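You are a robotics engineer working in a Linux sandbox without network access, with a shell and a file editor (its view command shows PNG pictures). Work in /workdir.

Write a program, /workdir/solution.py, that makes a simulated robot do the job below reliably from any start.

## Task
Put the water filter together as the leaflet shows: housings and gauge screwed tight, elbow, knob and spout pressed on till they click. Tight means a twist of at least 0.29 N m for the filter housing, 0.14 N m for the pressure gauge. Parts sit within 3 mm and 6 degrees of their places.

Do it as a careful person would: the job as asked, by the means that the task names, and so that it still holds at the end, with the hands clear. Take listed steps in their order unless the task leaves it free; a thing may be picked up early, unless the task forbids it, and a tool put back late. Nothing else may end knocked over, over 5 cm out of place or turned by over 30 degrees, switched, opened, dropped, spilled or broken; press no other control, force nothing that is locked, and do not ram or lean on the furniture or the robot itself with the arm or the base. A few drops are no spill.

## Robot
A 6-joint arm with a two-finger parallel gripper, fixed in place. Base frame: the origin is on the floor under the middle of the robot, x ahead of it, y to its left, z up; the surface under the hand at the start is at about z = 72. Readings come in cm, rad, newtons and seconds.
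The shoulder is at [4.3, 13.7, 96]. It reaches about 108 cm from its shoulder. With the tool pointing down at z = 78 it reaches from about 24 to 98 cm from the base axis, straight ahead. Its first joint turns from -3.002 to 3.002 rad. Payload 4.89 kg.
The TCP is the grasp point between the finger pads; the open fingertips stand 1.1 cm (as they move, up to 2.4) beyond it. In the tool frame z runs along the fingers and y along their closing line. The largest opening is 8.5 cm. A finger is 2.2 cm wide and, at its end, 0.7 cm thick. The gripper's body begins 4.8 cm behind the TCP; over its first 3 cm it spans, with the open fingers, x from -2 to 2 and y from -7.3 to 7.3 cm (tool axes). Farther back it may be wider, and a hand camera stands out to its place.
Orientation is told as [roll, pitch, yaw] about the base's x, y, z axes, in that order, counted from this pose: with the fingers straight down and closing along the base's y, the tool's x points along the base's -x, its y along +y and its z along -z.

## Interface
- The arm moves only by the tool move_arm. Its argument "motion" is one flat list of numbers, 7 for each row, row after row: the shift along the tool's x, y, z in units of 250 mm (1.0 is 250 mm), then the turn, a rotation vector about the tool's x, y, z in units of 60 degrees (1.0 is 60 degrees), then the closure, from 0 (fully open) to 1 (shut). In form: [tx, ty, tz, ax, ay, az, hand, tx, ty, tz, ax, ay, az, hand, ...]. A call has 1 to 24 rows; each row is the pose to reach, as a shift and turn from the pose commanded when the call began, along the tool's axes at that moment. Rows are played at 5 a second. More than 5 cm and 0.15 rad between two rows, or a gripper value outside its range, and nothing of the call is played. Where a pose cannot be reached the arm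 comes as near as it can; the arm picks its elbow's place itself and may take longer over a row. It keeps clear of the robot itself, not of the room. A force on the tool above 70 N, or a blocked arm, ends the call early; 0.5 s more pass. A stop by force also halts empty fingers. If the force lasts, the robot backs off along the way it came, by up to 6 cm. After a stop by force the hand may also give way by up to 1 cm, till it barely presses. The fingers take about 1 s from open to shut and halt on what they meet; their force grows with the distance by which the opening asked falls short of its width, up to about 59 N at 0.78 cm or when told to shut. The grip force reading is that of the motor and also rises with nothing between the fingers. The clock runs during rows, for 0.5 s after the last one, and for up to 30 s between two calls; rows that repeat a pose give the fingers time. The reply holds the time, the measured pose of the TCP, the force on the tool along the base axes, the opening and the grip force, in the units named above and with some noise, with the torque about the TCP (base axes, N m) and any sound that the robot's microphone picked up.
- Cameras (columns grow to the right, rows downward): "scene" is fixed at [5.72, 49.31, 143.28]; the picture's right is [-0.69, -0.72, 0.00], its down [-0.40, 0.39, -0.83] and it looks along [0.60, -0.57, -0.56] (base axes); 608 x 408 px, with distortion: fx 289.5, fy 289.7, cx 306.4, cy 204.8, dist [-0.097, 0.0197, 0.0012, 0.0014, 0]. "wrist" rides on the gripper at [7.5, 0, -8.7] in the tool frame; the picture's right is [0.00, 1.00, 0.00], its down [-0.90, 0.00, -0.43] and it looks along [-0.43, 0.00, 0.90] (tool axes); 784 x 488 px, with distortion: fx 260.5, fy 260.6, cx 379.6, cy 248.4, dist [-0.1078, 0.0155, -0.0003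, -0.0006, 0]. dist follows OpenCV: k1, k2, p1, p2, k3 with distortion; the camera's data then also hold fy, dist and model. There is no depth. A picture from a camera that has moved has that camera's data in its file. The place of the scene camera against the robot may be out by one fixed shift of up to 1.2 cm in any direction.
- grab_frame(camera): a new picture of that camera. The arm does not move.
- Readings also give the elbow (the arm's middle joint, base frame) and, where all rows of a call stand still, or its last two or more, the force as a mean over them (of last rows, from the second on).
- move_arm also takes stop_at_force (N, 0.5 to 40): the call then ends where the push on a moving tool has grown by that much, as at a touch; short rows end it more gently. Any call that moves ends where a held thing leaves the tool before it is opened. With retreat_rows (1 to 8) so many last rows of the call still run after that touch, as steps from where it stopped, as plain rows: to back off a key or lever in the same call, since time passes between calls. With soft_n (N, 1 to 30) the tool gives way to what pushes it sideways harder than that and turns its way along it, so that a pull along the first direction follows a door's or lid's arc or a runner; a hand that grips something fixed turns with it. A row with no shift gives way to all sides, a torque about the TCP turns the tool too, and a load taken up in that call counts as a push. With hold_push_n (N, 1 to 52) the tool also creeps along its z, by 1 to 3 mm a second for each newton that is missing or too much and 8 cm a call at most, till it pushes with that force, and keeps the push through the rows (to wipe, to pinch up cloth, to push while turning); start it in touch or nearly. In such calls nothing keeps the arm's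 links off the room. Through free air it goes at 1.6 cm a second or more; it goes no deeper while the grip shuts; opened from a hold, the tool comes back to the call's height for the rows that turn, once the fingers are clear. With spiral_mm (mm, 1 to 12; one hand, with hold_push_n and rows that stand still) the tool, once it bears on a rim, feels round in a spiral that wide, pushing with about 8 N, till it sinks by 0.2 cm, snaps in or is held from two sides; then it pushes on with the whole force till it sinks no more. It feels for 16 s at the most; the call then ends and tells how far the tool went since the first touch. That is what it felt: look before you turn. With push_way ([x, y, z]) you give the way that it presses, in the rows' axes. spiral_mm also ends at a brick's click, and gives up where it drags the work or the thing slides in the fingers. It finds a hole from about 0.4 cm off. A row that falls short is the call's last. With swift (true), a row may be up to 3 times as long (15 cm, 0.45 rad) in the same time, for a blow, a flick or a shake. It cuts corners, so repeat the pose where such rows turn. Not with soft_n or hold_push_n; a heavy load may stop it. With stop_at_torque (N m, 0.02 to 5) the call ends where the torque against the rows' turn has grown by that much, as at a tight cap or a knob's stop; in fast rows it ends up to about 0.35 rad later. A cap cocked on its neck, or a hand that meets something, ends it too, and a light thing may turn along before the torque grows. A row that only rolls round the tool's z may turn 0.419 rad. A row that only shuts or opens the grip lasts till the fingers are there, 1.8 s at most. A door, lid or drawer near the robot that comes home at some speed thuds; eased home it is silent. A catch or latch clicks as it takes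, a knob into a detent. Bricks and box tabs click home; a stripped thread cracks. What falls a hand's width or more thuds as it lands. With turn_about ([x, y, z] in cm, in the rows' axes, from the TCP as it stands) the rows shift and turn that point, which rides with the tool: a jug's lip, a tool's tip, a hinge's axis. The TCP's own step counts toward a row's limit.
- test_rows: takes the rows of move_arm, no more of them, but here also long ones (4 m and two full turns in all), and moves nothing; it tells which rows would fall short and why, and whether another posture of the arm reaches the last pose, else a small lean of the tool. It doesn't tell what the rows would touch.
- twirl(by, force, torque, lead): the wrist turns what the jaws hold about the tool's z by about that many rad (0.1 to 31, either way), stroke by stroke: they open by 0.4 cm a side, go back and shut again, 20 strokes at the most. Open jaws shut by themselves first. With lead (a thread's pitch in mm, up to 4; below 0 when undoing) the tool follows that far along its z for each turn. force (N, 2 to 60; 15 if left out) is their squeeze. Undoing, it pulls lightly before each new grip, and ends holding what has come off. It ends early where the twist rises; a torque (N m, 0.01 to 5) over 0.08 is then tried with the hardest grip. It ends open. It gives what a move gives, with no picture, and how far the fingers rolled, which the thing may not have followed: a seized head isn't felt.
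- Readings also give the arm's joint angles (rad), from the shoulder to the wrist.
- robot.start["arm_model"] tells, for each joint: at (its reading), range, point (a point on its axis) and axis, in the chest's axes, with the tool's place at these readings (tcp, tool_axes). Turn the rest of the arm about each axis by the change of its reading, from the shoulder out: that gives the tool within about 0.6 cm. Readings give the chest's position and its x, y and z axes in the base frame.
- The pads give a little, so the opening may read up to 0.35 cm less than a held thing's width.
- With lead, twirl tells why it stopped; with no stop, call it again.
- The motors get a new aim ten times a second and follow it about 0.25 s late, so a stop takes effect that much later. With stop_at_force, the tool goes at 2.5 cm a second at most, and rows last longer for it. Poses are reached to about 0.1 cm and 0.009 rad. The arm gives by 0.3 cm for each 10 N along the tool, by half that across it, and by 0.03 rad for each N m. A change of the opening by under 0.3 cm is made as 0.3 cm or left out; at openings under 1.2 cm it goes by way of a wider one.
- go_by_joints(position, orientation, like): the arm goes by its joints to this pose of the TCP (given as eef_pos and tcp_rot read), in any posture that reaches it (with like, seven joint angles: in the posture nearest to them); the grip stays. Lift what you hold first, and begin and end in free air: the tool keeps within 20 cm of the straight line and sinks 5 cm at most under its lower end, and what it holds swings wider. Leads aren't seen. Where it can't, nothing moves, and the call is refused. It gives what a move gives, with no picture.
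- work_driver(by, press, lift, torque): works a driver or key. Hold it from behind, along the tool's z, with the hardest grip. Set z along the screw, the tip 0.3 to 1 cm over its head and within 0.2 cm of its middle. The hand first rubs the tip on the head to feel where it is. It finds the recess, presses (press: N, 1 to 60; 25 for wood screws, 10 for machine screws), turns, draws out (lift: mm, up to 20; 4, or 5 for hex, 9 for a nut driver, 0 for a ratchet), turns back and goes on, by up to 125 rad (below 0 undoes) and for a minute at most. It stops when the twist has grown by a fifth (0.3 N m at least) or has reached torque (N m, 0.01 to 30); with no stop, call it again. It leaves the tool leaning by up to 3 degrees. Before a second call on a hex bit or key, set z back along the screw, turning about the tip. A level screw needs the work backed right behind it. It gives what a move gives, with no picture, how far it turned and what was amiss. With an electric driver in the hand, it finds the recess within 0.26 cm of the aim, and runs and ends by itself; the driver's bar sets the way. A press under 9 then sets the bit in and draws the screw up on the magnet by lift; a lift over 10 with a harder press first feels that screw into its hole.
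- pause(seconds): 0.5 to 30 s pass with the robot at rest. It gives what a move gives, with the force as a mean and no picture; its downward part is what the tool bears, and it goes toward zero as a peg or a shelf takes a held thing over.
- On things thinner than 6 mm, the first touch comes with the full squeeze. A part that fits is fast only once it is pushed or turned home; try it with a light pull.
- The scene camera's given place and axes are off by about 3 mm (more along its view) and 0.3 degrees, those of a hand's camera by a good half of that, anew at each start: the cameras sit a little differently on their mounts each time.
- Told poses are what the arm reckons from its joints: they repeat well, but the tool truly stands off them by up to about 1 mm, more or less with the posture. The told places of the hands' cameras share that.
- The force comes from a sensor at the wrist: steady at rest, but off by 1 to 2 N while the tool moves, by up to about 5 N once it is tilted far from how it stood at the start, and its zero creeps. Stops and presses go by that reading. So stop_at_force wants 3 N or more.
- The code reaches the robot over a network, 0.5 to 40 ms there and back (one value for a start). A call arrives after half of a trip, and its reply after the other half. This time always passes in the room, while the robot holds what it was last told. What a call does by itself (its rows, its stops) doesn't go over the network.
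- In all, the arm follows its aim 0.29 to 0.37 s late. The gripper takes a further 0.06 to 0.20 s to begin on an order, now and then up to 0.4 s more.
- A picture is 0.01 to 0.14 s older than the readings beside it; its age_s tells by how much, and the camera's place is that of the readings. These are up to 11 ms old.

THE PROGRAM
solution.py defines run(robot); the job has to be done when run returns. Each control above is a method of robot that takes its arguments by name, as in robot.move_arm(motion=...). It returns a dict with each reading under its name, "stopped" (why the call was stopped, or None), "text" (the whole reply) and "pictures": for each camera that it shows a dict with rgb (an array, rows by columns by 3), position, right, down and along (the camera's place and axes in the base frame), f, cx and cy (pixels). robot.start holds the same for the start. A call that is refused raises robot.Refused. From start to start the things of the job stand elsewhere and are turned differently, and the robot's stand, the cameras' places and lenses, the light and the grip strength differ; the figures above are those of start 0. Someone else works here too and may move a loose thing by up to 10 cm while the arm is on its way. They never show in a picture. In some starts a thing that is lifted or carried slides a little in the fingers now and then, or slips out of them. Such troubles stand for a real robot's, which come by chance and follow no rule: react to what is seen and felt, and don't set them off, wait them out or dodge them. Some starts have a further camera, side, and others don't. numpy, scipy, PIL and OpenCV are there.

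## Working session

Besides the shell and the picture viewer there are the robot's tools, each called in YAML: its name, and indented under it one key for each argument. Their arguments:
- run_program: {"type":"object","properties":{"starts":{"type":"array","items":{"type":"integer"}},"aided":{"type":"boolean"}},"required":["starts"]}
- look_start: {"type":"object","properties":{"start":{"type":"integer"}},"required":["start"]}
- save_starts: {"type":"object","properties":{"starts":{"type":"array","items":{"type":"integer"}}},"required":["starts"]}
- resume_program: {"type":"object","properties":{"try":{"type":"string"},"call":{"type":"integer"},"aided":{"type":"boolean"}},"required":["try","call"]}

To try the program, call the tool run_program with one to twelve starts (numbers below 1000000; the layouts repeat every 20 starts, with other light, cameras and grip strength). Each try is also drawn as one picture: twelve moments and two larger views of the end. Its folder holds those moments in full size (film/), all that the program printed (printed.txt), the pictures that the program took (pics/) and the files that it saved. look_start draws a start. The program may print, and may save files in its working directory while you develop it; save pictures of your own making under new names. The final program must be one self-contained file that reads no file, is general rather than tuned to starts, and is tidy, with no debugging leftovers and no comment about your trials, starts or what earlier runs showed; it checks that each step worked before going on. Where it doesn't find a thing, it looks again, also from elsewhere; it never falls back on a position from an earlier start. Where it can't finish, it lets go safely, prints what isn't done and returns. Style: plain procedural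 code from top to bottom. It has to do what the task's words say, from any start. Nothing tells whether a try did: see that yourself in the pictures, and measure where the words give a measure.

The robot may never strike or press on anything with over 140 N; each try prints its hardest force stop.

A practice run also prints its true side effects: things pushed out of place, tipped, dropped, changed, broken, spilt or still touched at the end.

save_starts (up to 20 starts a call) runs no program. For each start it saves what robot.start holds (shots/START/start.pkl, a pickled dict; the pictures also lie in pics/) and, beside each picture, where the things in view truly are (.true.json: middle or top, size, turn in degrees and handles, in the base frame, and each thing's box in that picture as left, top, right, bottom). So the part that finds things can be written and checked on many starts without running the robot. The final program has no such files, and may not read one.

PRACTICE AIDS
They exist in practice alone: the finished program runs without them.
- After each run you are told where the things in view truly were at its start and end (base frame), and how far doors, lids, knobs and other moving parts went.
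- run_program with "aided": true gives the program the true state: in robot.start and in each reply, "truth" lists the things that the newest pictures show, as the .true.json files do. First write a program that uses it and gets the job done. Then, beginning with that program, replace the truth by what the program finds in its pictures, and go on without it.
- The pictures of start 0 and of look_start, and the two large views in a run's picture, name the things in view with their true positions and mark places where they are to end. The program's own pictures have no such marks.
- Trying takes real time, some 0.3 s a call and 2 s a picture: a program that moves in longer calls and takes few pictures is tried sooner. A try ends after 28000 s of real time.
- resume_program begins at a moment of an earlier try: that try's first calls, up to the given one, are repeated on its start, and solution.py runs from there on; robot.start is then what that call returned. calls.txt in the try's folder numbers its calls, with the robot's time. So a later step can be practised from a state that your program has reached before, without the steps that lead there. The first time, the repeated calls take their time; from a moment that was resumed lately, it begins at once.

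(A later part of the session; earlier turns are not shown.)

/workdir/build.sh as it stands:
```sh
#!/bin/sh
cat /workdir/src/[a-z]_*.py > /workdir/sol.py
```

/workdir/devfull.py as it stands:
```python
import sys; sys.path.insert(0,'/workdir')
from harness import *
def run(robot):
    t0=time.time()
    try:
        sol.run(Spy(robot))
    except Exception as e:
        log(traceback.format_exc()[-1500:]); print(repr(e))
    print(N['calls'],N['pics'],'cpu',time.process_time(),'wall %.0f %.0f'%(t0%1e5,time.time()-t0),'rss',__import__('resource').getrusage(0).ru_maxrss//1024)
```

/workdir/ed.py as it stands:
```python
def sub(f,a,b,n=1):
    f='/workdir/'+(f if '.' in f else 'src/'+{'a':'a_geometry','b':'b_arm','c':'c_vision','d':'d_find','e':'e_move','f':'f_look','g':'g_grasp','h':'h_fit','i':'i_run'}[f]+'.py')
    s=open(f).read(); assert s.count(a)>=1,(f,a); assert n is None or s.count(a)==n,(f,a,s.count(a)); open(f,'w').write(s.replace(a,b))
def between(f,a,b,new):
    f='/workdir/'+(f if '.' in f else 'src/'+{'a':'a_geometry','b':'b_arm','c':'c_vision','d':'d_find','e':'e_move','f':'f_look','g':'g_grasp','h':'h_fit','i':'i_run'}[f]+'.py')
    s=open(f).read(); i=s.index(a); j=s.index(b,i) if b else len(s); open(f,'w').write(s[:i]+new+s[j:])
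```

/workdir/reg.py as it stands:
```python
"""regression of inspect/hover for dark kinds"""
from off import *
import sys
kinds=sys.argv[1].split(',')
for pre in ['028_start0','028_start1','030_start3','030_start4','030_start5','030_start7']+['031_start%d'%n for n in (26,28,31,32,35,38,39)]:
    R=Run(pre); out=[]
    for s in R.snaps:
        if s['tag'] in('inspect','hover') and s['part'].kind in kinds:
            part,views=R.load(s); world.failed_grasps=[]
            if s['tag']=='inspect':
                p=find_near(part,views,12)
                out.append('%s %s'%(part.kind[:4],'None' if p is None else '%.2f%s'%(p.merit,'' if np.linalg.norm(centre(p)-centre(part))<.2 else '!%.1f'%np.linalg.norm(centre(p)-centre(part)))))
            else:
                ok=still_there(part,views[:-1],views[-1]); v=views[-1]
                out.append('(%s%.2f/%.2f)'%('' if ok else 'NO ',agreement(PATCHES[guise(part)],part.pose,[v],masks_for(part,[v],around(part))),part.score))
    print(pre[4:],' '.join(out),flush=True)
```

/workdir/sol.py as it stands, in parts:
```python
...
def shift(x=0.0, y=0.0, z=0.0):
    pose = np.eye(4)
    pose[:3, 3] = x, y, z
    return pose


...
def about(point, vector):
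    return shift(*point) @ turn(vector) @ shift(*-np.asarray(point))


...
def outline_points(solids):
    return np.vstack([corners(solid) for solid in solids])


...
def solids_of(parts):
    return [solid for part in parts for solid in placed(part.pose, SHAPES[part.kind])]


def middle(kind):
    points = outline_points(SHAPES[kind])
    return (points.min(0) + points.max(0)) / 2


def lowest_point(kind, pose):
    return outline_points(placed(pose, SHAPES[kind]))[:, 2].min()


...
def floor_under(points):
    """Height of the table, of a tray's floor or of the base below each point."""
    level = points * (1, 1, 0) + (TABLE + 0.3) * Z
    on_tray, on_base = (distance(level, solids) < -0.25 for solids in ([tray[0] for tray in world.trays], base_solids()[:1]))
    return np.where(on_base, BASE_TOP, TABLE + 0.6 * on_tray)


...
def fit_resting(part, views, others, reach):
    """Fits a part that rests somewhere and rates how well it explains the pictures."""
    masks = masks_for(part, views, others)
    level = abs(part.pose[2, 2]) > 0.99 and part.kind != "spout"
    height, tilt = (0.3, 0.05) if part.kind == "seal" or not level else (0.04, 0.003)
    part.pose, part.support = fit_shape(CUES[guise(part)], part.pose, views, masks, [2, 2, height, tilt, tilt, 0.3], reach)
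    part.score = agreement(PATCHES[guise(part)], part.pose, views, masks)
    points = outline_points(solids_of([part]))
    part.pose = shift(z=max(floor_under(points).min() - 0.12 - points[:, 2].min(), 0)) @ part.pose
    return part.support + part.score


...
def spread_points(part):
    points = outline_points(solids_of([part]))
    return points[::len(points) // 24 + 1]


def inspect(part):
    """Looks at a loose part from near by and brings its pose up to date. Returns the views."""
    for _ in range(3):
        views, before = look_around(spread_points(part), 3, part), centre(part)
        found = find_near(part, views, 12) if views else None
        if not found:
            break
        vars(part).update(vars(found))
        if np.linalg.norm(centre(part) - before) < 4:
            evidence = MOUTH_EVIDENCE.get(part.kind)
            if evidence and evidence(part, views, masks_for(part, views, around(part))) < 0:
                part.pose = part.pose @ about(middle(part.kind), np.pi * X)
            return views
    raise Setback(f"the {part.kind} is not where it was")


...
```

```bash
cd /workdir && python - <<'E'
from ed import *
sub('d','''    part.pose = shift(z=max(floor_under(points).min() - 0.12 - points[:, 2].min(), 0)) @ part.pose
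''','''    sunk = floor_under(points).min() - points[:, 2].min()
    part.pose = shift(z=np.clip(sunk - 0.12, 0, 0.2)) @ part.pose
''')
E
./build.sh; python -m pyflakes sol.py 2>/dev/null | head; cp devfull.py solution.py; cp sol.py sol_034plus.py; export OMP_NUM_THREADS=1; python reg.py gauge,elbow,spout 2>&1 | cut -c1-260
```

```text
start0 gaug 1.20 (NO 0.11/0.32) gaug 1.78 (0.61/0.52)
start1 gaug 1.77 (0.37/0.44) elbo 2.21 (0.78/0.79) elbo 2.21 (0.71/0.74) spou 1.50 (0.55/0.55) spou 1.44 (0.51/0.53) spou 1.44 (0.47/0.51)
start3 gaug 1.82 (0.57/0.49) elbo 2.40 (0.82/0.83) elbo 2.34 (0.87/0.85) elbo 2.36 (0.88/0.86) elbo 2.36 (NO -0.07/0.41) elbo 2.38 (0.90/0.88) elbo 2.36 (0.79/0.81) elbo 2.26 (0.85/0.83) spou 1.33 (0.61/0.50) spou 1.03!0.6 (0.05/0.08)
start4 gaug 1.82 (0.59/0.52) elbo 2.17 (0.74/0.78) elbo 2.21 (0.88/0.85) elbo 2.22 (0.84/0.83) elbo 2.17 (0.71/0.74) spou 1.60 (0.61/0.59) spou 0.89 (0.33/0.27) spou 1.05!0.8 (0.09/0.20)
start5 gaug 1.78 (0.53/0.46) gaug 1.82 (0.64/0.53) elbo 1.74 (0.70/0.76) elbo 2.27 (0.87/0.85) elbo 2.25 (0.78/0.80) elbo 2.28 (0.85/0.84) spou 1.55 (0.56/0.53) spou 1.09 (0.43/0.38) spou 1.03!0.3 (0.38/0.46)
start7 gaug 1.85 (0.62/0.53) elbo 2.38 (0.87/0.86) elbo 2.34 (0.80/0.83) elbo 2.21 (0.84/0.82) spou 1.48 (0.58/0.60) spou 1.44 spou 1.35 (0.50/0.55) spou 0.89 (0.33/0.28) spou 1.05!0.8 (0.09/0.17)
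start26 gaug 1.66 (0.42/0.39) elbo 2.24 (0.83/0.81) elbo 2.20 (0.85/0.84) elbo 2.09 (0.47/0.59) spou 1.06 (0.37/0.39) spou 1.08 (0.34/0.50)
start28 gaug 1.66 (0.56/0.48) elbo 2.15 elbo 2.06 elbo 2.04 elbo 2.04 elbo 2.04 (0.84/0.81) elbo 2.30 (0.82/0.82) elbo 2.11 (0.88/0.83) elbo 2.10 (0.88/0.83) elbo 2.14 (0.87/0.83) elbo 2.12 (0.88/0.83) elbo 2.12 (0.88/0.83) elbo 2.12 (0.88/0.83) elbo 2.12 (0.8
start31 gaug 1.68 (0.54/0.46) elbo 2.33 (0.85/0.85) elbo 2.34 (0.74/0.80) elbo 2.27 (0.80/0.81) elbo 2.22 (0.85/0.83) spou 1.54 (0.60/0.55) spou 1.27 (0.61/0.48) spou 1.29 (0.53/0.49) spou 0.85 (0.34/0.25) spou 0.84 (0.30/0.43)
start32 gaug 1.80 (NO -0.03/0.16) gaug 1.60 (0.62/0.57) gaug 1.34 (0.44/0.48) gaug 1.87 (0.64/0.53) elbo 2.21 (0.65/0.73) elbo 2.19 (0.80/0.80) elbo 2.28 (0.84/0.83) spou 1.65 (0.58/0.60) spou 0.99 (0.50/0.37) spou 1.03 (0.38/0.44)
start35 gaug 1.71 (0.56/0.47) elbo 2.39 (0.88/0.86) elbo 2.21 (0.84/0.83) elbo 2.19 (0.73/0.75) spou 1.36 (0.51/0.48) spou 0.96 (0.50/0.54)
start38 gaug 1.75 (0.61/0.50) elbo 2.23 elbo 2.23 elbo 2.22 elbo 2.21 elbo 2.22 elbo 2.22 elbo 2.23 elbo 2.19 elbo 2.25 elbo 2.20 elbo 2.20 elbo 2.21 elbo 2.18 elbo 2.19 elbo 2.18 elbo 2.20 elbo 2.16 elbo 2.19 elbo 2.20 elbo 2.25 elbo 2.23 elbo 2.19 elbo 2.19 
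start39 gaug 1.80 (0.58/0.52) elbo 2.31 (0.89/0.86) elbo 2.38 (0.81/0.84) elbo 2.25 (0.85/0.84) spou 1.00 (0.48/0.36) spou 1.04 (0.36/0.43)
```

```bash
cd /workdir && python - <<'E'
from ed import *
sub('d','''    points = outline_points(solids_of([part]))
    sunk = floor_under(points).min() - points[:, 2].min()
    part.pose = shift(z=np.clip(sunk - 0.12, 0, 0.2)) @ part.pose
''','')
sub('f','''                part.pose = part.pose @ about(middle(part.kind), np.pi * X)
''','''                part.pose = part.pose @ about(middle(part.kind), np.pi * X)
            sunk = floor_under(spread_points(part)).min() - lowest_point(part.kind, part.pose)
            part.pose = shift(z=np.clip(sunk - 0.12, 0, 0.2)) @ part.pose
''')
E
./build.sh; cp sol.py sol_034plus.py; python -c "import harness"; rm -f log.txt
```

```text
(no output)
```

run_program:
  starts: [60,56,57,44,48,58,52,55]
  aided: true

```text
start 60: the program ran to its end; ended at 952 s after 518 calls; force stops 0; side effects: none; picture: runs/035_start60/film.png
truly, at the start (base frame, cm): filter base middle [81.6, 14.9, 75.4], turned -91.0 degrees; housing seal middle [68.0, 49.6, 73.6], turned -87.0 degrees; sediment cartridge middle [78.5, -8.3, 77.8], turned -18.0 degrees; housing seal middle [68.4, 42.5, 73.6], turned -87.0 degrees; carbon cartridge middle [72.8, -20.7, 77.8], turned -150.0 degrees; housing seal middle [68.7, 35.4, 73.6], turned -87.0 degrees; softener cartridge middle [67.9, 21.3, 77.2], turned 59.0 degrees; filter housing middle [56.4, 21.3, 74.8], turned -161.0 degrees; filter housing middle [76.4, 42.9, 79.0], turned -87.0 degrees; filter housing middle [77.6, 50.5, 75.4], turned -108.0 degrees; inlet elbow middle [67.2, 12.4, 72.9], turned 160.0 degrees;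 pressure gauge middle [87.6, -20.6, 73.6], turned 65.0 degrees; valve knob middle [67.4, -7.6, 73.7], turned -1.0 degrees; swan spout middle [78.8, -30.9, 72.8], turned 174.0 degrees; draining tray middle [69.8, -15.2, 72.9], turned -88.0 degrees
truly, at the end (base frame, cm): filter base middle [81.6, 14.9, 75.4], turned -91.0 degrees; housing seal middle [84.3, 14.8, 75.7], turned -84.0 degrees; sediment cartridge middle [78.5, -8.3, 77.8], turned -18.0 degrees; housing seal middle [76.1, 28.7, 74.5], turned -135.0 degrees; carbon cartridge middle [72.8, -20.7, 77.8], turned -150.0 degrees; housing seal middle [84.5, 23.6, 75.7], turned -148.0 degrees; softener cartridge middle [67.9, 21.3, 77.2], turned 59.0 degrees; filter housing middle [56.4, 21.3, 74.8], turned -161.0 degrees; filter housing middle [76.4, 42.9, 79.0], turned -87.0 degrees; filter housing middle [77.7, 50.2, 75.4], turned -74.0 degrees; inlet elbow middle [67.2, 12.4, 72.9], turned 160.0 degrees; pressure gauge middle [87.6, -20.6, 73.6], turned 65.0 degrees; valve knob middle [67.4, -7.6, 73.7], turned -1.0 degrees; swan spout middle [78.8, -30.9, 72.8], turned 174.0 degrees
Step 2: the part slipped out of the fingers
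Step 3: no seal is to be seen
Step 3: no seal is to be seen
Step 3: no seal is to be seen
Step 3: no seal is to be seen
Step 3: no seal is to be seen
Step 3: no seal is to be seen
Not fitted: seal, sediment, carbon, softener, housing, housing, housing, gauge, knob, elbow, spout
518 187 cpu 309.270504903 wall 36893 1169 rss 477

start 56: the program ran to its end; ended at 1506 s after 935 calls; force stops 0; side effects: none; picture: runs/035_start56/film.png
truly, at the start (base frame, cm): filter base middle [87.2, 3.4, 75.4], turned -90.0 degrees; housing seal middle [71.1, 39.4, 73.6], turned -95.0 degrees; sediment cartridge middle [72.2, -5.4, 77.2], turned -172.0 degrees; housing seal middle [70.4, 32.3, 73.6], turned -95.0 degrees; carbon cartridge middle [90.6, -25.8, 77.8], turned -157.0 degrees; housing seal middle [69.7, 25.2, 73.6], turned -95.0 degrees; softener cartridge middle [84.0, -22.6, 77.8], turned 25.0 degrees; filter housing middle [83.3, 38.7, 75.4], turned -28.0 degrees; filter housing middle [78.4, 31.6, 79.0], turned -95.0 degrees; filter housing middle [67.7, 9.0, 74.8], turned -112.0 degrees; inlet elbow middle [60.3, -1.4, 72.9], turned 75.0 degrees; pressure gauge middle [88.8, -15.3, 74.3], turned 75.0 degrees; valve knob middle [84.6, -34.9, 73.7], turned -19.0 degrees; swan spout middle [78.9, -41.2, 72.8], turned -176.0 degrees
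truly, at the end (base frame, cm): filter base middle [87.2, 3.4, 75.4], turned -90.0 degrees; housing seal middle [90.0, -5.4, 75.7], turned -111.0 degrees; sediment cartridge middle [89.9, 12.2, 82.3], turned -157.0 degrees; housing seal middle [89.9, 3.5, 75.7], turned -138.0 degrees; carbon cartridge middle [90.0, 3.4, 82.3], turned -127.0 degrees; housing seal middle [89.9, 12.3, 75.7], turned -137.0 degrees; softener cartridge middle [89.9, -5.4, 82.3], turned 41.0 degrees; filter housing middle [90.0, -5.4, 82.4], turned 106.0 degrees; filter housing middle [89.9, 12.2, 82.4], turned -114.0 degrees; filter housing middle [90.0, 3.4, 82.4], turned 147.0 degrees; inlet elbow middle [82.7, 15.2, 77.4], turned -90.0 degrees; pressure gauge middle [82.7, 7.8, 77.5], turned 120.0 degrees; valve knob middle [82.8, -1.0, 76.9], turned 57.0 degrees; swan spout middle [80.3, -7.8, 82.7], turned -90.0 degrees
The water filter is put together.
935 149 cpu 127.384758781 wall 36893 1978 rss 373

start 57: the program ran to its end; ended at 1351 s after 846 calls; force stops 0; side effects: none; picture: runs/035_start57/film.png
truly, at the start (base frame, cm): filter base middle [77.2, 8.4, 75.4], turned -90.0 degrees; housing seal middle [63.8, 44.7, 73.6], turned -89.0 degrees; sediment cartridge middle [62.6, 3.4, 77.2], turned 17.0 degrees; housing seal middle [63.9, 37.6, 73.6], turned -89.0 degrees; carbon cartridge middle [88.5, -15.5, 77.2], turned 150.0 degrees; housing seal middle [64.0, 30.4, 73.6], turned -89.0 degrees; softener cartridge middle [74.5, -32.1, 77.8], turned -100.0 degrees; filter housing middle [56.4, 45.4, 79.0], turned 101.0 degrees; filter housing middle [71.9, 37.7, 79.0], turned -89.0 degrees; filter housing middle [56.4, 16.3, 74.8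], turned 71.0 degrees; inlet elbow middle [89.7, -32.4, 72.9], turned 31.0 degrees; pressure gauge middle [54.8, 6.3, 73.7], turned -102.0 degrees; valve knob middle [67.1, -39.3, 73.1], turned -75.0 degrees; swan spout middle [68.9, -31.1, 73.9], turned -94.0 degrees; draining tray middle [68.4, 37.6, 72.7], turned -89.0 degrees
truly, at the end (base frame, cm): filter base middle [77.1, 8.4, 75.4], turned -90.0 degrees; housing seal middle [80.0, -0.4, 75.7], turned -118.0 degrees; sediment cartridge middle [79.9, 17.3, 82.3], turned 33.0 degrees; housing seal middle [79.9, 8.4, 75.7], turned -74.0 degrees; carbon cartridge middle [79.9, 8.4, 82.3], turned 166.0 degrees; housing seal middle [79.8, 17.3, 75.7], turned -135.0 degrees; softener cartridge middle [80.0, -0.3, 82.3], turned -84.0 degrees; filter housing middle [79.9, 8.4, 82.4], turned 37.0 degrees; filter housing middle [79.9, 17.2, 82.4], turned -108.0 degrees; filter housing middle [80.0, -0.4, 82.4], turned -35.0 degrees; inlet elbow middle [72.7, 20.2, 77.4], turned -90.0 degrees; pressure gauge middle [72.7, 12.8, 77.5], turned -79.0 degrees; valve knob middle [72.8, 4.0, 76.9], turned 15.0 degrees; swan spout middle [70.3, -2.8, 82.7], turned -90.0 degrees
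The water filter is put together.
846 137 cpu 107.628536886 wall 36893 1806 rss 371

start 44: the program ran to its end; ended at 1575 s after 1025 calls; force stops 0; side effects: none; picture: runs/035_start44/film.png
truly, at the start (base frame, cm): filter base middle [86.0, -6.5, 75.4], turned -95.0 degrees; housing seal middle [72.9, 30.0, 73.6], turned -90.0 degrees; housing seal middle [72.9, 22.8, 73.6], turned -90.0 degrees; carbon cartridge middle [82.2, -44.3, 77.8], turned 165.0 degrees; housing seal middle [73.0, 15.7, 73.6], turned -90.0 degrees; softener cartridge middle [83.7, -33.9, 77.8], turned 18.0 degrees; filter housing middle [84.9, 30.4, 79.0], turned -90.0 degrees; filter housing middle [80.9, 22.9, 79.0], turned -90.0 degrees; filter housing middle [65.7, -6.3, 74.8], turned 141.0 degrees; pressure gauge middle [71.7, -52.8, 73.7], turned 25.0 degrees; valve knob middle [78.0, -25.9, 73.7], turned 145.0 degrees; swan spout middle [84.2, -50.2, 72.8], turned -3.0 degrees; draining tray middle [77.4, 22.9, 72.7], turned -90.0 degrees
truly, at the end (base frame, cm): filter base middle [86.0, -6.5, 75.4], turned -95.0 degrees; housing seal middle [88.1, -15.6, 75.7], turned -109.0 degrees; sediment cartridge middle [89.5, 2.0, 82.3], turned -175.0 degrees; housing seal middle [88.8, -6.8, 75.7], turned -77.0 degrees; housing seal middle [89.5, 2.0, 75.7], turned -139.0 degrees; softener cartridge middle [88.1, -15.5, 82.3], turned 29.0 degrees; filter housing middle [88.8, -6.8, 82.4], turned -145.0 degrees; filter housing middle [89.5, 2.0, 82.4], turned -127.0 degrees; filter housing middle [88.1, -15.5, 82.4], turned 147.0 degrees; inlet elbow middle [82.6, 5.6, 77.4], turned -95.0 degrees; valve knob middle [81.3, -10.6, 76.9], turned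 35.0 degrees; swan spout middle [78.2, -17.1, 82.7], turned -95.0 degrees; draining tray middle [77.4, 22.9, 72.7], turned -90.0 degrees
Step 12: the elbow seems to have moved
Step 12: the elbow was not gripped
The water filter is put together.
1025 185 cpu 140.716445142 wall 36907 1986 rss 372

start 48: the program ran to its end; ended at 1601 s after 1021 calls; force stops 0; side effects: none; picture: runs/035_start48/film.png
truly, at the start (base frame, cm): filter base middle [81.4, 14.2, 75.4], turned -89.0 degrees; housing seal middle [68.5, 50.2, 73.6], turned -95.0 degrees; sediment cartridge middle [69.0, 8.1, 77.2], turned -180.0 degrees; housing seal middle [67.9, 43.1, 73.6], turned -95.0 degrees; carbon cartridge middle [81.2, -21.1, 77.8], turned -39.0 degrees; housing seal middle [67.3, 36.0, 73.6], turned -95.0 degrees; softener cartridge middle [61.2, 13.9, 77.2], turned -96.0 degrees; filter housing middle [80.5, 49.6, 79.0], turned -95.0 degrees; filter housing middle [75.9, 42.5, 79.0], turned -95.0 degrees; filter housing middle [53.5, 22.7, 74.8], turned 75.0 degrees; pressure gauge middle [75.1, -7.2, 74.3], turned -113.0 degrees; valve knob middle [95.3, -14.2, 73.1], turned -60.0 degrees; swan spout middle [78.5, -30.5, 73.4], turned 144.0 degrees
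truly, at the end (base frame, cm): filter base middle [81.4, 14.2, 75.4], turned -89.0 degrees; housing seal middle [84.4, 5.4, 75.7], turned -106.0 degrees; sediment cartridge middle [84.0, 23.1, 82.3], turned 178.0 degrees; housing seal middle [84.2, 14.3, 75.7], turned -138.0 degrees; carbon cartridge middle [84.3, 14.2, 82.3], turned -8.0 degrees; housing seal middle [84.1, 23.1, 75.7], turned -118.0 degrees; softener cartridge middle [84.5, 5.5, 82.3], turned -110.0 degrees; filter housing middle [84.2, 14.2, 82.4], turned -161.0 degrees; filter housing middle [84.0, 23.0, 82.4], turned -113.0 degrees; filter housing middle [84.4, 5.4, 82.4], turned 148.0 degrees; inlet elbow middle [76.8, 25.9, 77.4], turned -90.0 degrees; pressure gauge middle [76.9, 18.5, 77.5], turned 74.0 degrees; valve knob middle [77.1, 9.7, 76.9], turned -54.0 degrees; swan spout middle [74.8, 2.8, 82.7], turned -89.0 degrees
Step 10: the part slipped out of the fingers
Step 11: the knob does not click
The water filter is put together.
1021 177 cpu 144.731753723 wall 36893 2156 rss 377

start 58: the program ran to its end; ended at 1509 s after 925 calls; force stops 0; side effects: none; picture: runs/035_start58/film.png
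truly, at the start (base frame, cm): filter base middle [72.2, -6.6, 75.4], turned -90.0 degrees; housing seal middle [59.2, 29.5, 73.6], turned -90.0 degrees; sediment cartridge middle [59.3, -53.0, 77.2], turned 143.0 degrees; housing seal middle [59.2, 22.4, 73.6], turned -90.0 degrees; carbon cartridge middle [71.2, -42.8, 77.8], turned -90.0 degrees; housing seal middle [59.2, 15.3, 73.6], turned -90.0 degrees; softener cartridge middle [57.2, -17.0, 77.2], turned -168.0 degrees; filter housing middle [71.2, 29.9, 79.0], turned -90.0 degrees; filter housing middle [67.2, 22.4, 79.0], turned -90.0 degrees; filter housing middle [47.1, -9.8, 74.8], turned 33.0 degrees; inlet elbow middle [65.5, -44.8, 73.5], turned 80.0 degrees; pressure gauge middle [63.3, -28.0, 74.3], turned -18.0 degrees; valve knob middle [76.9, -31.6, 73.7], turned 118.0 degrees; swan spout middle [77.0, -49.4, 72.8], turned 6.0 degrees; draining tray middle [63.7, -35.6, 72.9], turned -90.0 degrees
truly, at the end (base frame, cm): filter base middle [72.2, -6.6, 75.4], turned -90.0 degrees; housing seal middle [75.0, -15.4, 75.7], turned -116.0 degrees; sediment cartridge middle [74.9, 2.2, 82.3], turned -171.0 degrees; housing seal middle [75.0, -6.7, 75.7], turned -90.0 degrees; carbon cartridge middle [75.0, -6.7, 82.3], turned -60.0 degrees; housing seal middle [75.0, 2.2, 75.7], turned -165.0 degrees; softener cartridge middle [75.0, -15.4, 82.3], turned -168.0 degrees; filter housing middle [75.0, -6.6, 82.4], turned -140.0 degrees; filter housing middle [75.0, 2.2, 82.4], turned -124.0 degrees; filter housing middle [75.0, -15.4, 82.4], turned -19.0 degrees; inlet elbow middle [67.8, 5.2, 77.4], turned -91.0 degrees; pressure gauge middle [67.8, -2.2, 77.5], turned 79.0 degrees; valve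 knob middle [67.8, -11.0, 76.9], turned 103.0 degrees; swan spout middle [65.3, -17.8, 82.7], turned -90.0 degrees; draining tray middle [63.7, 22.4, 72.7], turned -90.0 degrees; leaflet middle [90.0, -3.7, 85.3], turned -89.0 degrees
Step 9: the housing seems to have moved
The water filter is put together.
925 159 cpu 139.019487085 wall 36907 1973 rss 363

start 52: the program ran to its end; ended at 1388 s after 842 calls; force stops 0; side effects: none; picture: runs/035_start52/film.png
truly, at the start (base frame, cm): filter base middle [75.7, -7.1, 75.4], turned -95.0 degrees; housing seal middle [64.0, 30.9, 73.6], turned -92.0 degrees; sediment cartridge middle [77.6, -38.2, 77.8], turned -108.0 degrees; housing seal middle [63.8, 23.8, 73.6], turned -92.0 degrees; carbon cartridge middle [79.9, -44.9, 77.8], turned -80.0 degrees; housing seal middle [63.5, 16.6, 73.6], turned -92.0 degrees; softener cartridge middle [76.2, -28.4, 77.8], turned -90.0 degrees; filter housing middle [76.1, 30.8, 79.0], turned -92.0 degrees; filter housing middle [71.8, 23.5, 79.0], turned -92.0 degrees; filter housing middle [75.5, 15.8, 79.0], turned -92.0 degrees; inlet elbow middle [81.1, -29.8, 73.5], turned -20.0 degrees; pressure gauge middle [71.1, -40.3, 74.3], turned -174.0 degrees; valve knob middle [89.4, -33.0, 73.1], turned -63.0 degrees; swan spout middle [72.2, -52.6, 72.8], turned 6.0 degrees; draining tray middle [68.3, 23.6, 72.7], turned -92.0 degrees
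truly, at the end (base frame, cm): filter base middle [75.7, -7.1, 75.4], turned -95.0 degrees; housing seal middle [77.7, -16.1, 75.7], turned -113.0 degrees; sediment cartridge middle [79.3, 1.4, 82.3], turned -83.0 degrees; housing seal middle [79.4, 1.5, 75.7], turned -141.0 degrees; carbon cartridge middle [78.5, -7.4, 82.3], turned -55.0 degrees; housing seal middle [78.5, -7.3, 75.7], turned -112.0 degrees; softener cartridge middle [77.7, -16.1, 82.3], turned -79.0 degrees; filter housing middle [77.7, -16.1, 82.4], turned -148.0 degrees; filter housing middle [78.5, -7.3, 82.4], turned -148.0 degrees; filter housing middle [79.3, 1.4, 82.4], turned -86.0 degrees; inlet elbow middle [72.4, 5.1, 77.4], turned -96.0 degrees; pressure gauge middle [71.7, -2.3, 77.5], turned -160.0 degrees; valve knob middle [70.9, -11.1, 76.9], turned -53.0 degrees; swan spout middle [67.8, -17.6, 82.7], turned -95.0 degrees; draining tray middle [68.3, 23.6, 72.7], turned -92.0 degrees
Step 12: the elbow seems to have moved
The water filter is put together.
842 146 cpu 124.697056693 wall 36907 1834 rss 372

start 55: the program ran to its end; ended at 925 s after 538 calls; force stops 0; side effects: none; picture: runs/035_start55/film.png
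truly, at the start (base frame, cm): filter base middle [76.5, 3.2, 75.4], turned -90.0 degrees; housing seal middle [61.6, 39.4, 73.6], turned -87.0 degrees; sediment cartridge middle [55.9, -4.3, 77.2], turned -165.0 degrees; housing seal middle [62.0, 32.3, 73.6], turned -87.0 degrees; carbon cartridge middle [76.5, -33.4, 77.8], turned -74.0 degrees; housing seal middle [62.4, 25.2, 73.6], turned -87.0 degrees; softener cartridge middle [79.2, -18.8, 77.8], turned 117.0 degrees; filter housing middle [95.3, 36.4, 74.8], turned -32.0 degrees; filter housing middle [70.0, 32.7, 79.0], turned -87.0 degrees; filter housing middle [74.4, 25.4, 79.0], turned -87.0 degrees; inlet elbow middle [63.6, 10.2, 72.9], turned 172.0 degrees; pressure gauge middle [63.4, -7.9, 73.7], turned -133.0 degrees; valve knob middle [67.5, -19.1, 73.7], turned 32.0 degrees; swan spout middle [68.6, -42.5, 72.8], turned 156.0 degrees; draining tray middle [66.5, 32.5, 72.7], turned -87.0 degrees; leaflet middle [94.2, 7.4, 85.3], turned -90.0 degrees
truly, at the end (base frame, cm): filter base middle [76.5, 3.2, 75.4], turned -90.0 degrees; housing seal middle [79.3, -5.7, 75.7], turned -131.0 degrees; sediment cartridge middle [79.3, 12.0, 82.3], turned -150.0 degrees; housing seal middle [79.2, 3.2, 75.8], turned -72.0 degrees; carbon cartridge middle [102.3, -44.5, 73.9], turned -10.0 degrees; housing seal middle [79.3, 12.0, 75.7], turned -148.0 degrees; softener cartridge middle [79.2, -18.8, 77.8], turned 117.0 degrees; filter housing middle [95.3, 36.4, 74.8], turned -32.0 degrees; filter housing middle [70.0, 32.7, 79.0], turned -87.0 degrees; filter housing middle [74.4, 25.4, 79.0], turned -87.0 degrees; inlet elbow middle [63.6, 10.2, 72.9], turned 172.0 degrees; pressure gauge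 middle [63.4, -7.9, 73.7], turned -133.0 degrees; valve knob middle [67.5, -19.1, 73.7], turned 32.0 degrees; swan spout middle [68.6, -42.5, 72.8], turned 156.0 degrees; draining tray middle [66.5, 32.5, 72.7], turned -87.0 degrees
Step 5: the part slipped out of the fingers
Step 5: no carbon is to be seen
Step 5: no carbon is to be seen
Step 5: no carbon is to be seen
Step 5: no carbon is to be seen
Step 5: no carbon is to be seen
Not fitted: carbon, softener, housing, housing, housing, gauge, knob, elbow, spout
538 176 cpu 230.325992554 wall 36907 1079 rss 477
```

```bash
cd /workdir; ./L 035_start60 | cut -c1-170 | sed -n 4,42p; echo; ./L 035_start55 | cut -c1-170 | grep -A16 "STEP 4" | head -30
```

```text
SURVEY 38s base [81.67 14.86] -0.61 ([81.6, 14.9, 75.4], -91.0) mount [-0.04 0.04 -0.15] [-0.04 0.27 -0.19]
   soft1.90 knob2.18 elbo2.32 hous2.41 hous1.62 hous1.50 carb2.07 seal2.12 seal2.03 seal1.88 sedi1.56 gaug1.22 spou1.29
STEP 0 seal call 37 cpu 38
BASE sup 0.87 seen [81.65 14.87] -0.57 known [81.67 14.86] -0.61 ([81.6, 14.9], -91.0)
PLAN 0.1s hold [-2.34 0.97 0.25] cost 0.05 tilt 1 spin 69 -> [84.47 23.65 80.00] tilt 0 spin 7
PLAN 0.1s hold [-2.34 0.97 0.25] cost 0.04 tilt 0 spin 66 -> [84.47 23.65 80.00] tilt 0 spin 7
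PLAN 0.1s hold [-2.53 0.00 0.25] cost 0.06 tilt 0 spin 89 -> [84.47 23.65 80.00] tilt 0 spin 14
INSPECT 1s seal c[68.71 35.39 73.59] tilt 0.5 head 1.3 ERR[0.01 -0.01 -0.01] ttilt 0.0 tyaw -87.0 merit 2.17 sup 0.64 agr 0.77 [19, 20, 21]
PLAN 0.1s hold [-2.34 0.97 0.25] cost 0.05 tilt 1 spin 69 -> [84.47 23.65 80.00] tilt 0 spin 7
HOVER True seal c[68.70 35.39 73.60] tilt 0.5 head 0.1 ERR[-0.00 -0.01 0.00] ttilt 0.0 tyaw -87.0 sup 0.62 agr 0.71/0.76 22
REF seal c[68.69 35.39 73.60] tilt 0.5 head 1.3 ERR[-0.01 -0.11 -0.10] ttilt 2.0 tyaw -87.0 w 0.79
GRIP 24 kept seal c[84.43 23.66 82.51] tilt 0.2 head -60.4 ERR[-0.07 -0.04 -0.09] ttilt 2.0 tyaw -149.0
STEP 1 seal call 73 cpu 40
BASE sup 0.86 seen [81.63 14.83] -0.58 known [81.68 14.88] -0.58 ([81.6, 14.9], -91.0)
PLAN 0.0s hold [-2.34 0.97 0.25] cost 0.04 tilt 0 spin 66 -> [84.36 14.81 80.00] tilt 0 spin 7
PLAN 0.1s hold [-2.53 0.00 0.25] cost 0.06 tilt 0 spin 89 -> [84.36 14.81 80.00] tilt 0 spin -1
INSPECT 1s seal c[68.37 42.52 73.64] tilt 0.6 head -1.5 ERR[-0.03 0.02 0.04] ttilt 0.0 tyaw -87.0 merit 2.15 sup 0.65 agr 0.76 [26, 27, 28]
PLAN 0.0s hold [-2.34 0.97 0.25] cost 0.04 tilt 1 spin 66 -> [84.36 14.81 80.00] tilt 0 spin 7
HOVER True seal c[68.36 42.52 73.64] tilt 0.5 head -2.0 ERR[-0.04 0.02 0.04] ttilt 0.0 tyaw -87.0 sup 0.64 agr 0.72/0.75 29
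REF seal c[68.46 42.47 73.64] tilt 0.5 head -1.5 ERR[0.06 -0.03 0.04] ttilt 0.0 tyaw -87.0 w 0.79
PRINT Step 2: the part slipped out of the fingers
WITHDRAW call 98 held None
BASE sup 0.87 seen [81.67 14.84] -0.63 known [81.66 14.86] -0.61 ([81.6, 14.9], -91.0)
SURVEY 46s base [81.66 14.86] -0.61 ([81.6, 14.9, 75.4], -91.0) mount [-0.04 0.04 -0.15] [-0.04 0.27 -0.19]
   soft1.91 knob2.16 elbo2.30 hous2.42 hous1.60 hous1.46 carb2.07 seal1.97 sedi1.56 gaug1.22 spou1.16
STEP 1 seal call 153 cpu 88
BASE sup 0.87 seen [81.64 14.86] -0.57 known [81.66 14.86] -0.61 ([81.6, 14.9], -91.0)
INSPECT 1s seal c[68.04 49.63 73.60] tilt 0.8 head -0.5 ERR[0.04 0.03 0.00] ttilt 0.0 tyaw -87.0 merit 2.11 sup 0.65 agr 0.79 [56, 57, 58]
PLAN 0.0s hold [-0.00 -2.53 0.25] cost 0.03 tilt 1 spin -1 -> [84.33 14.85 80.00] tilt 0 spin -1
HOVER True seal c[68.03 49.63 73.62] tilt 1.0 head 0.7 ERR[0.03 0.03 0.02] ttilt 0.0 tyaw -87.0 sup 0.63 agr 0.74/0.79 59
REF seal c[68.03 49.71 73.62] tilt 1.0 head -0.5 ERR[0.03 0.01 0.02] ttilt 0.0 tyaw -86.0 w 0.79
GRIP 61 kept seal c[84.33 14.86 82.51] tilt 0.3 head -0.4 ERR[0.03 0.06 -0.09] ttilt 1.0 tyaw -86.0
STEP 2 seal call 213 cpu 90
BASE sup 0.86 seen [81.65 14.85] -0.59 known [81.63 14.88] -0.55 ([81.6, 14.9], -91.0)
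PRINT Step 3: no seal is to be seen
WITHDRAW call 218 held None
BASE sup 0.87 seen [81.65 14.87] -0.63 known [81.68 14.86] -0.58 ([81.6, 14.9], -91.0)
SURVEY 43s base [81.68 14.86] -0.58 ([81.6, 14.9, 75.4], -91.0) mount [-0.04 0.04 -0.15] [-0.04 0.27 -0.19]
   soft1.90 knob2.14 elbo2.30 hous2.41 hous1.65 hous1.52 carb2.07 sedi1.57 gaug1.24 spou1.16

STEP 4 carbon call 195 cpu 46
BASE sup 0.89 seen [76.59 3.20] -0.07 known [76.57 3.19] -0.07 ([76.5, 3.2], -90.0)
INSPECT 1s carbon c[76.48 -33.36 77.82] tilt 0.1 head 0.2 ERR[-0.02 0.04 0.02] ttilt 0.0 tyaw -74.0 merit 1.88 sup 0.71 agr 0.73 [47, 48, 49]
PLAN 0.1s hold [0.00 0.00 8.40] cost 0.01 tilt 0 spin -30 -> [79.28 3.20 77.05] tilt 0 spin -0
HOVER True carbon c[76.49 -33.36 77.78] tilt 0.2 head 1.2 ERR[-0.01 0.04 -0.02] ttilt 0.0 tyaw -74.0 sup 0.74 agr 0.82/0.76 50
REF carbon c[76.50 -33.35 77.78] tilt 0.2 head 0.2 ERR[-0.00 -0.05 -0.12] ttilt 0.0 tyaw -74.0 w 3.76
PRINT Step 5: the part slipped out of the fingers
WITHDRAW call 216 held None
BASE sup 0.89 seen [76.59 3.18] -0.05 known [76.60 3.20] -0.11 ([76.5, 3.2], -90.0)
SURVEY 36s base [76.60 3.20] -0.11 ([76.5, 3.2, 75.4], -90.0) mount [0.06 0.20 -0.23] [0.10 -0.02 0.15]
   soft2.10 knob2.23 elbo2.35 hous2.26 hous1.54 hous1.57 gaug1.84 spou1.37
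STEP 4 carbon call 277 cpu 83
BASE sup 0.89 seen [76.61 3.19] -0.04 known [76.60 3.20] -0.11 ([76.5, 3.2], -90.0)
PRINT Step 5: no carbon is to be seen
WITHDRAW call 280 held None
BASE sup 0.88 seen [76.58 3.20] -0.06 known [76.60 3.22] -0.09 ([76.5, 3.2], -90.0)
SURVEY 37s base [76.60 3.22] -0.09 ([76.5, 3.2, 75.4], -90.0) mount [0.06 0.20 -0.23] [0.10 -0.02 0.15]
   soft2.11 knob2.23 elbo2.34 hous2.27 hous1.54 hous1.57 gaug1.87 spou1.38
STEP 4 carbon call 344 cpu 121
BASE sup 0.89 seen [76.59 3.21] -0.05 known [76.60 3.22] -0.09 ([76.5, 3.2], -90.0)
PRINT Step 5: no carbon is to be seen
WITHDRAW call 346 held None
BASE sup 0.88 seen [76.57 3.20] -0.05 known [76.60 3.21] -0.10 ([76.5, 3.2], -90.0)
SURVEY 35s base [76.60 3.21] -0.10 ([76.5, 3.2, 75.4], -90.0) mount [0.06 0.20 -0.23] [0.10 -0.02 0.15]
   soft2.10 knob2.23 elbo2.35 hous2.30 hous1.54 hous1.56 gaug1.88 spou1.36
STEP 4 carbon call 409 cpu 156
BASE sup 0.88 seen [76.59 3.18] -0.08 known [76.60 3.21] -0.10 ([76.5, 3.2], -90.0)
PRINT Step 5: no carbon is to be seen
WITHDRAW call 411 held None
BASE sup 0.89 seen [76.59 3.21] -0.07 known [76.61 3.21] -0.10 ([76.5, 3.2], -90.0)
```

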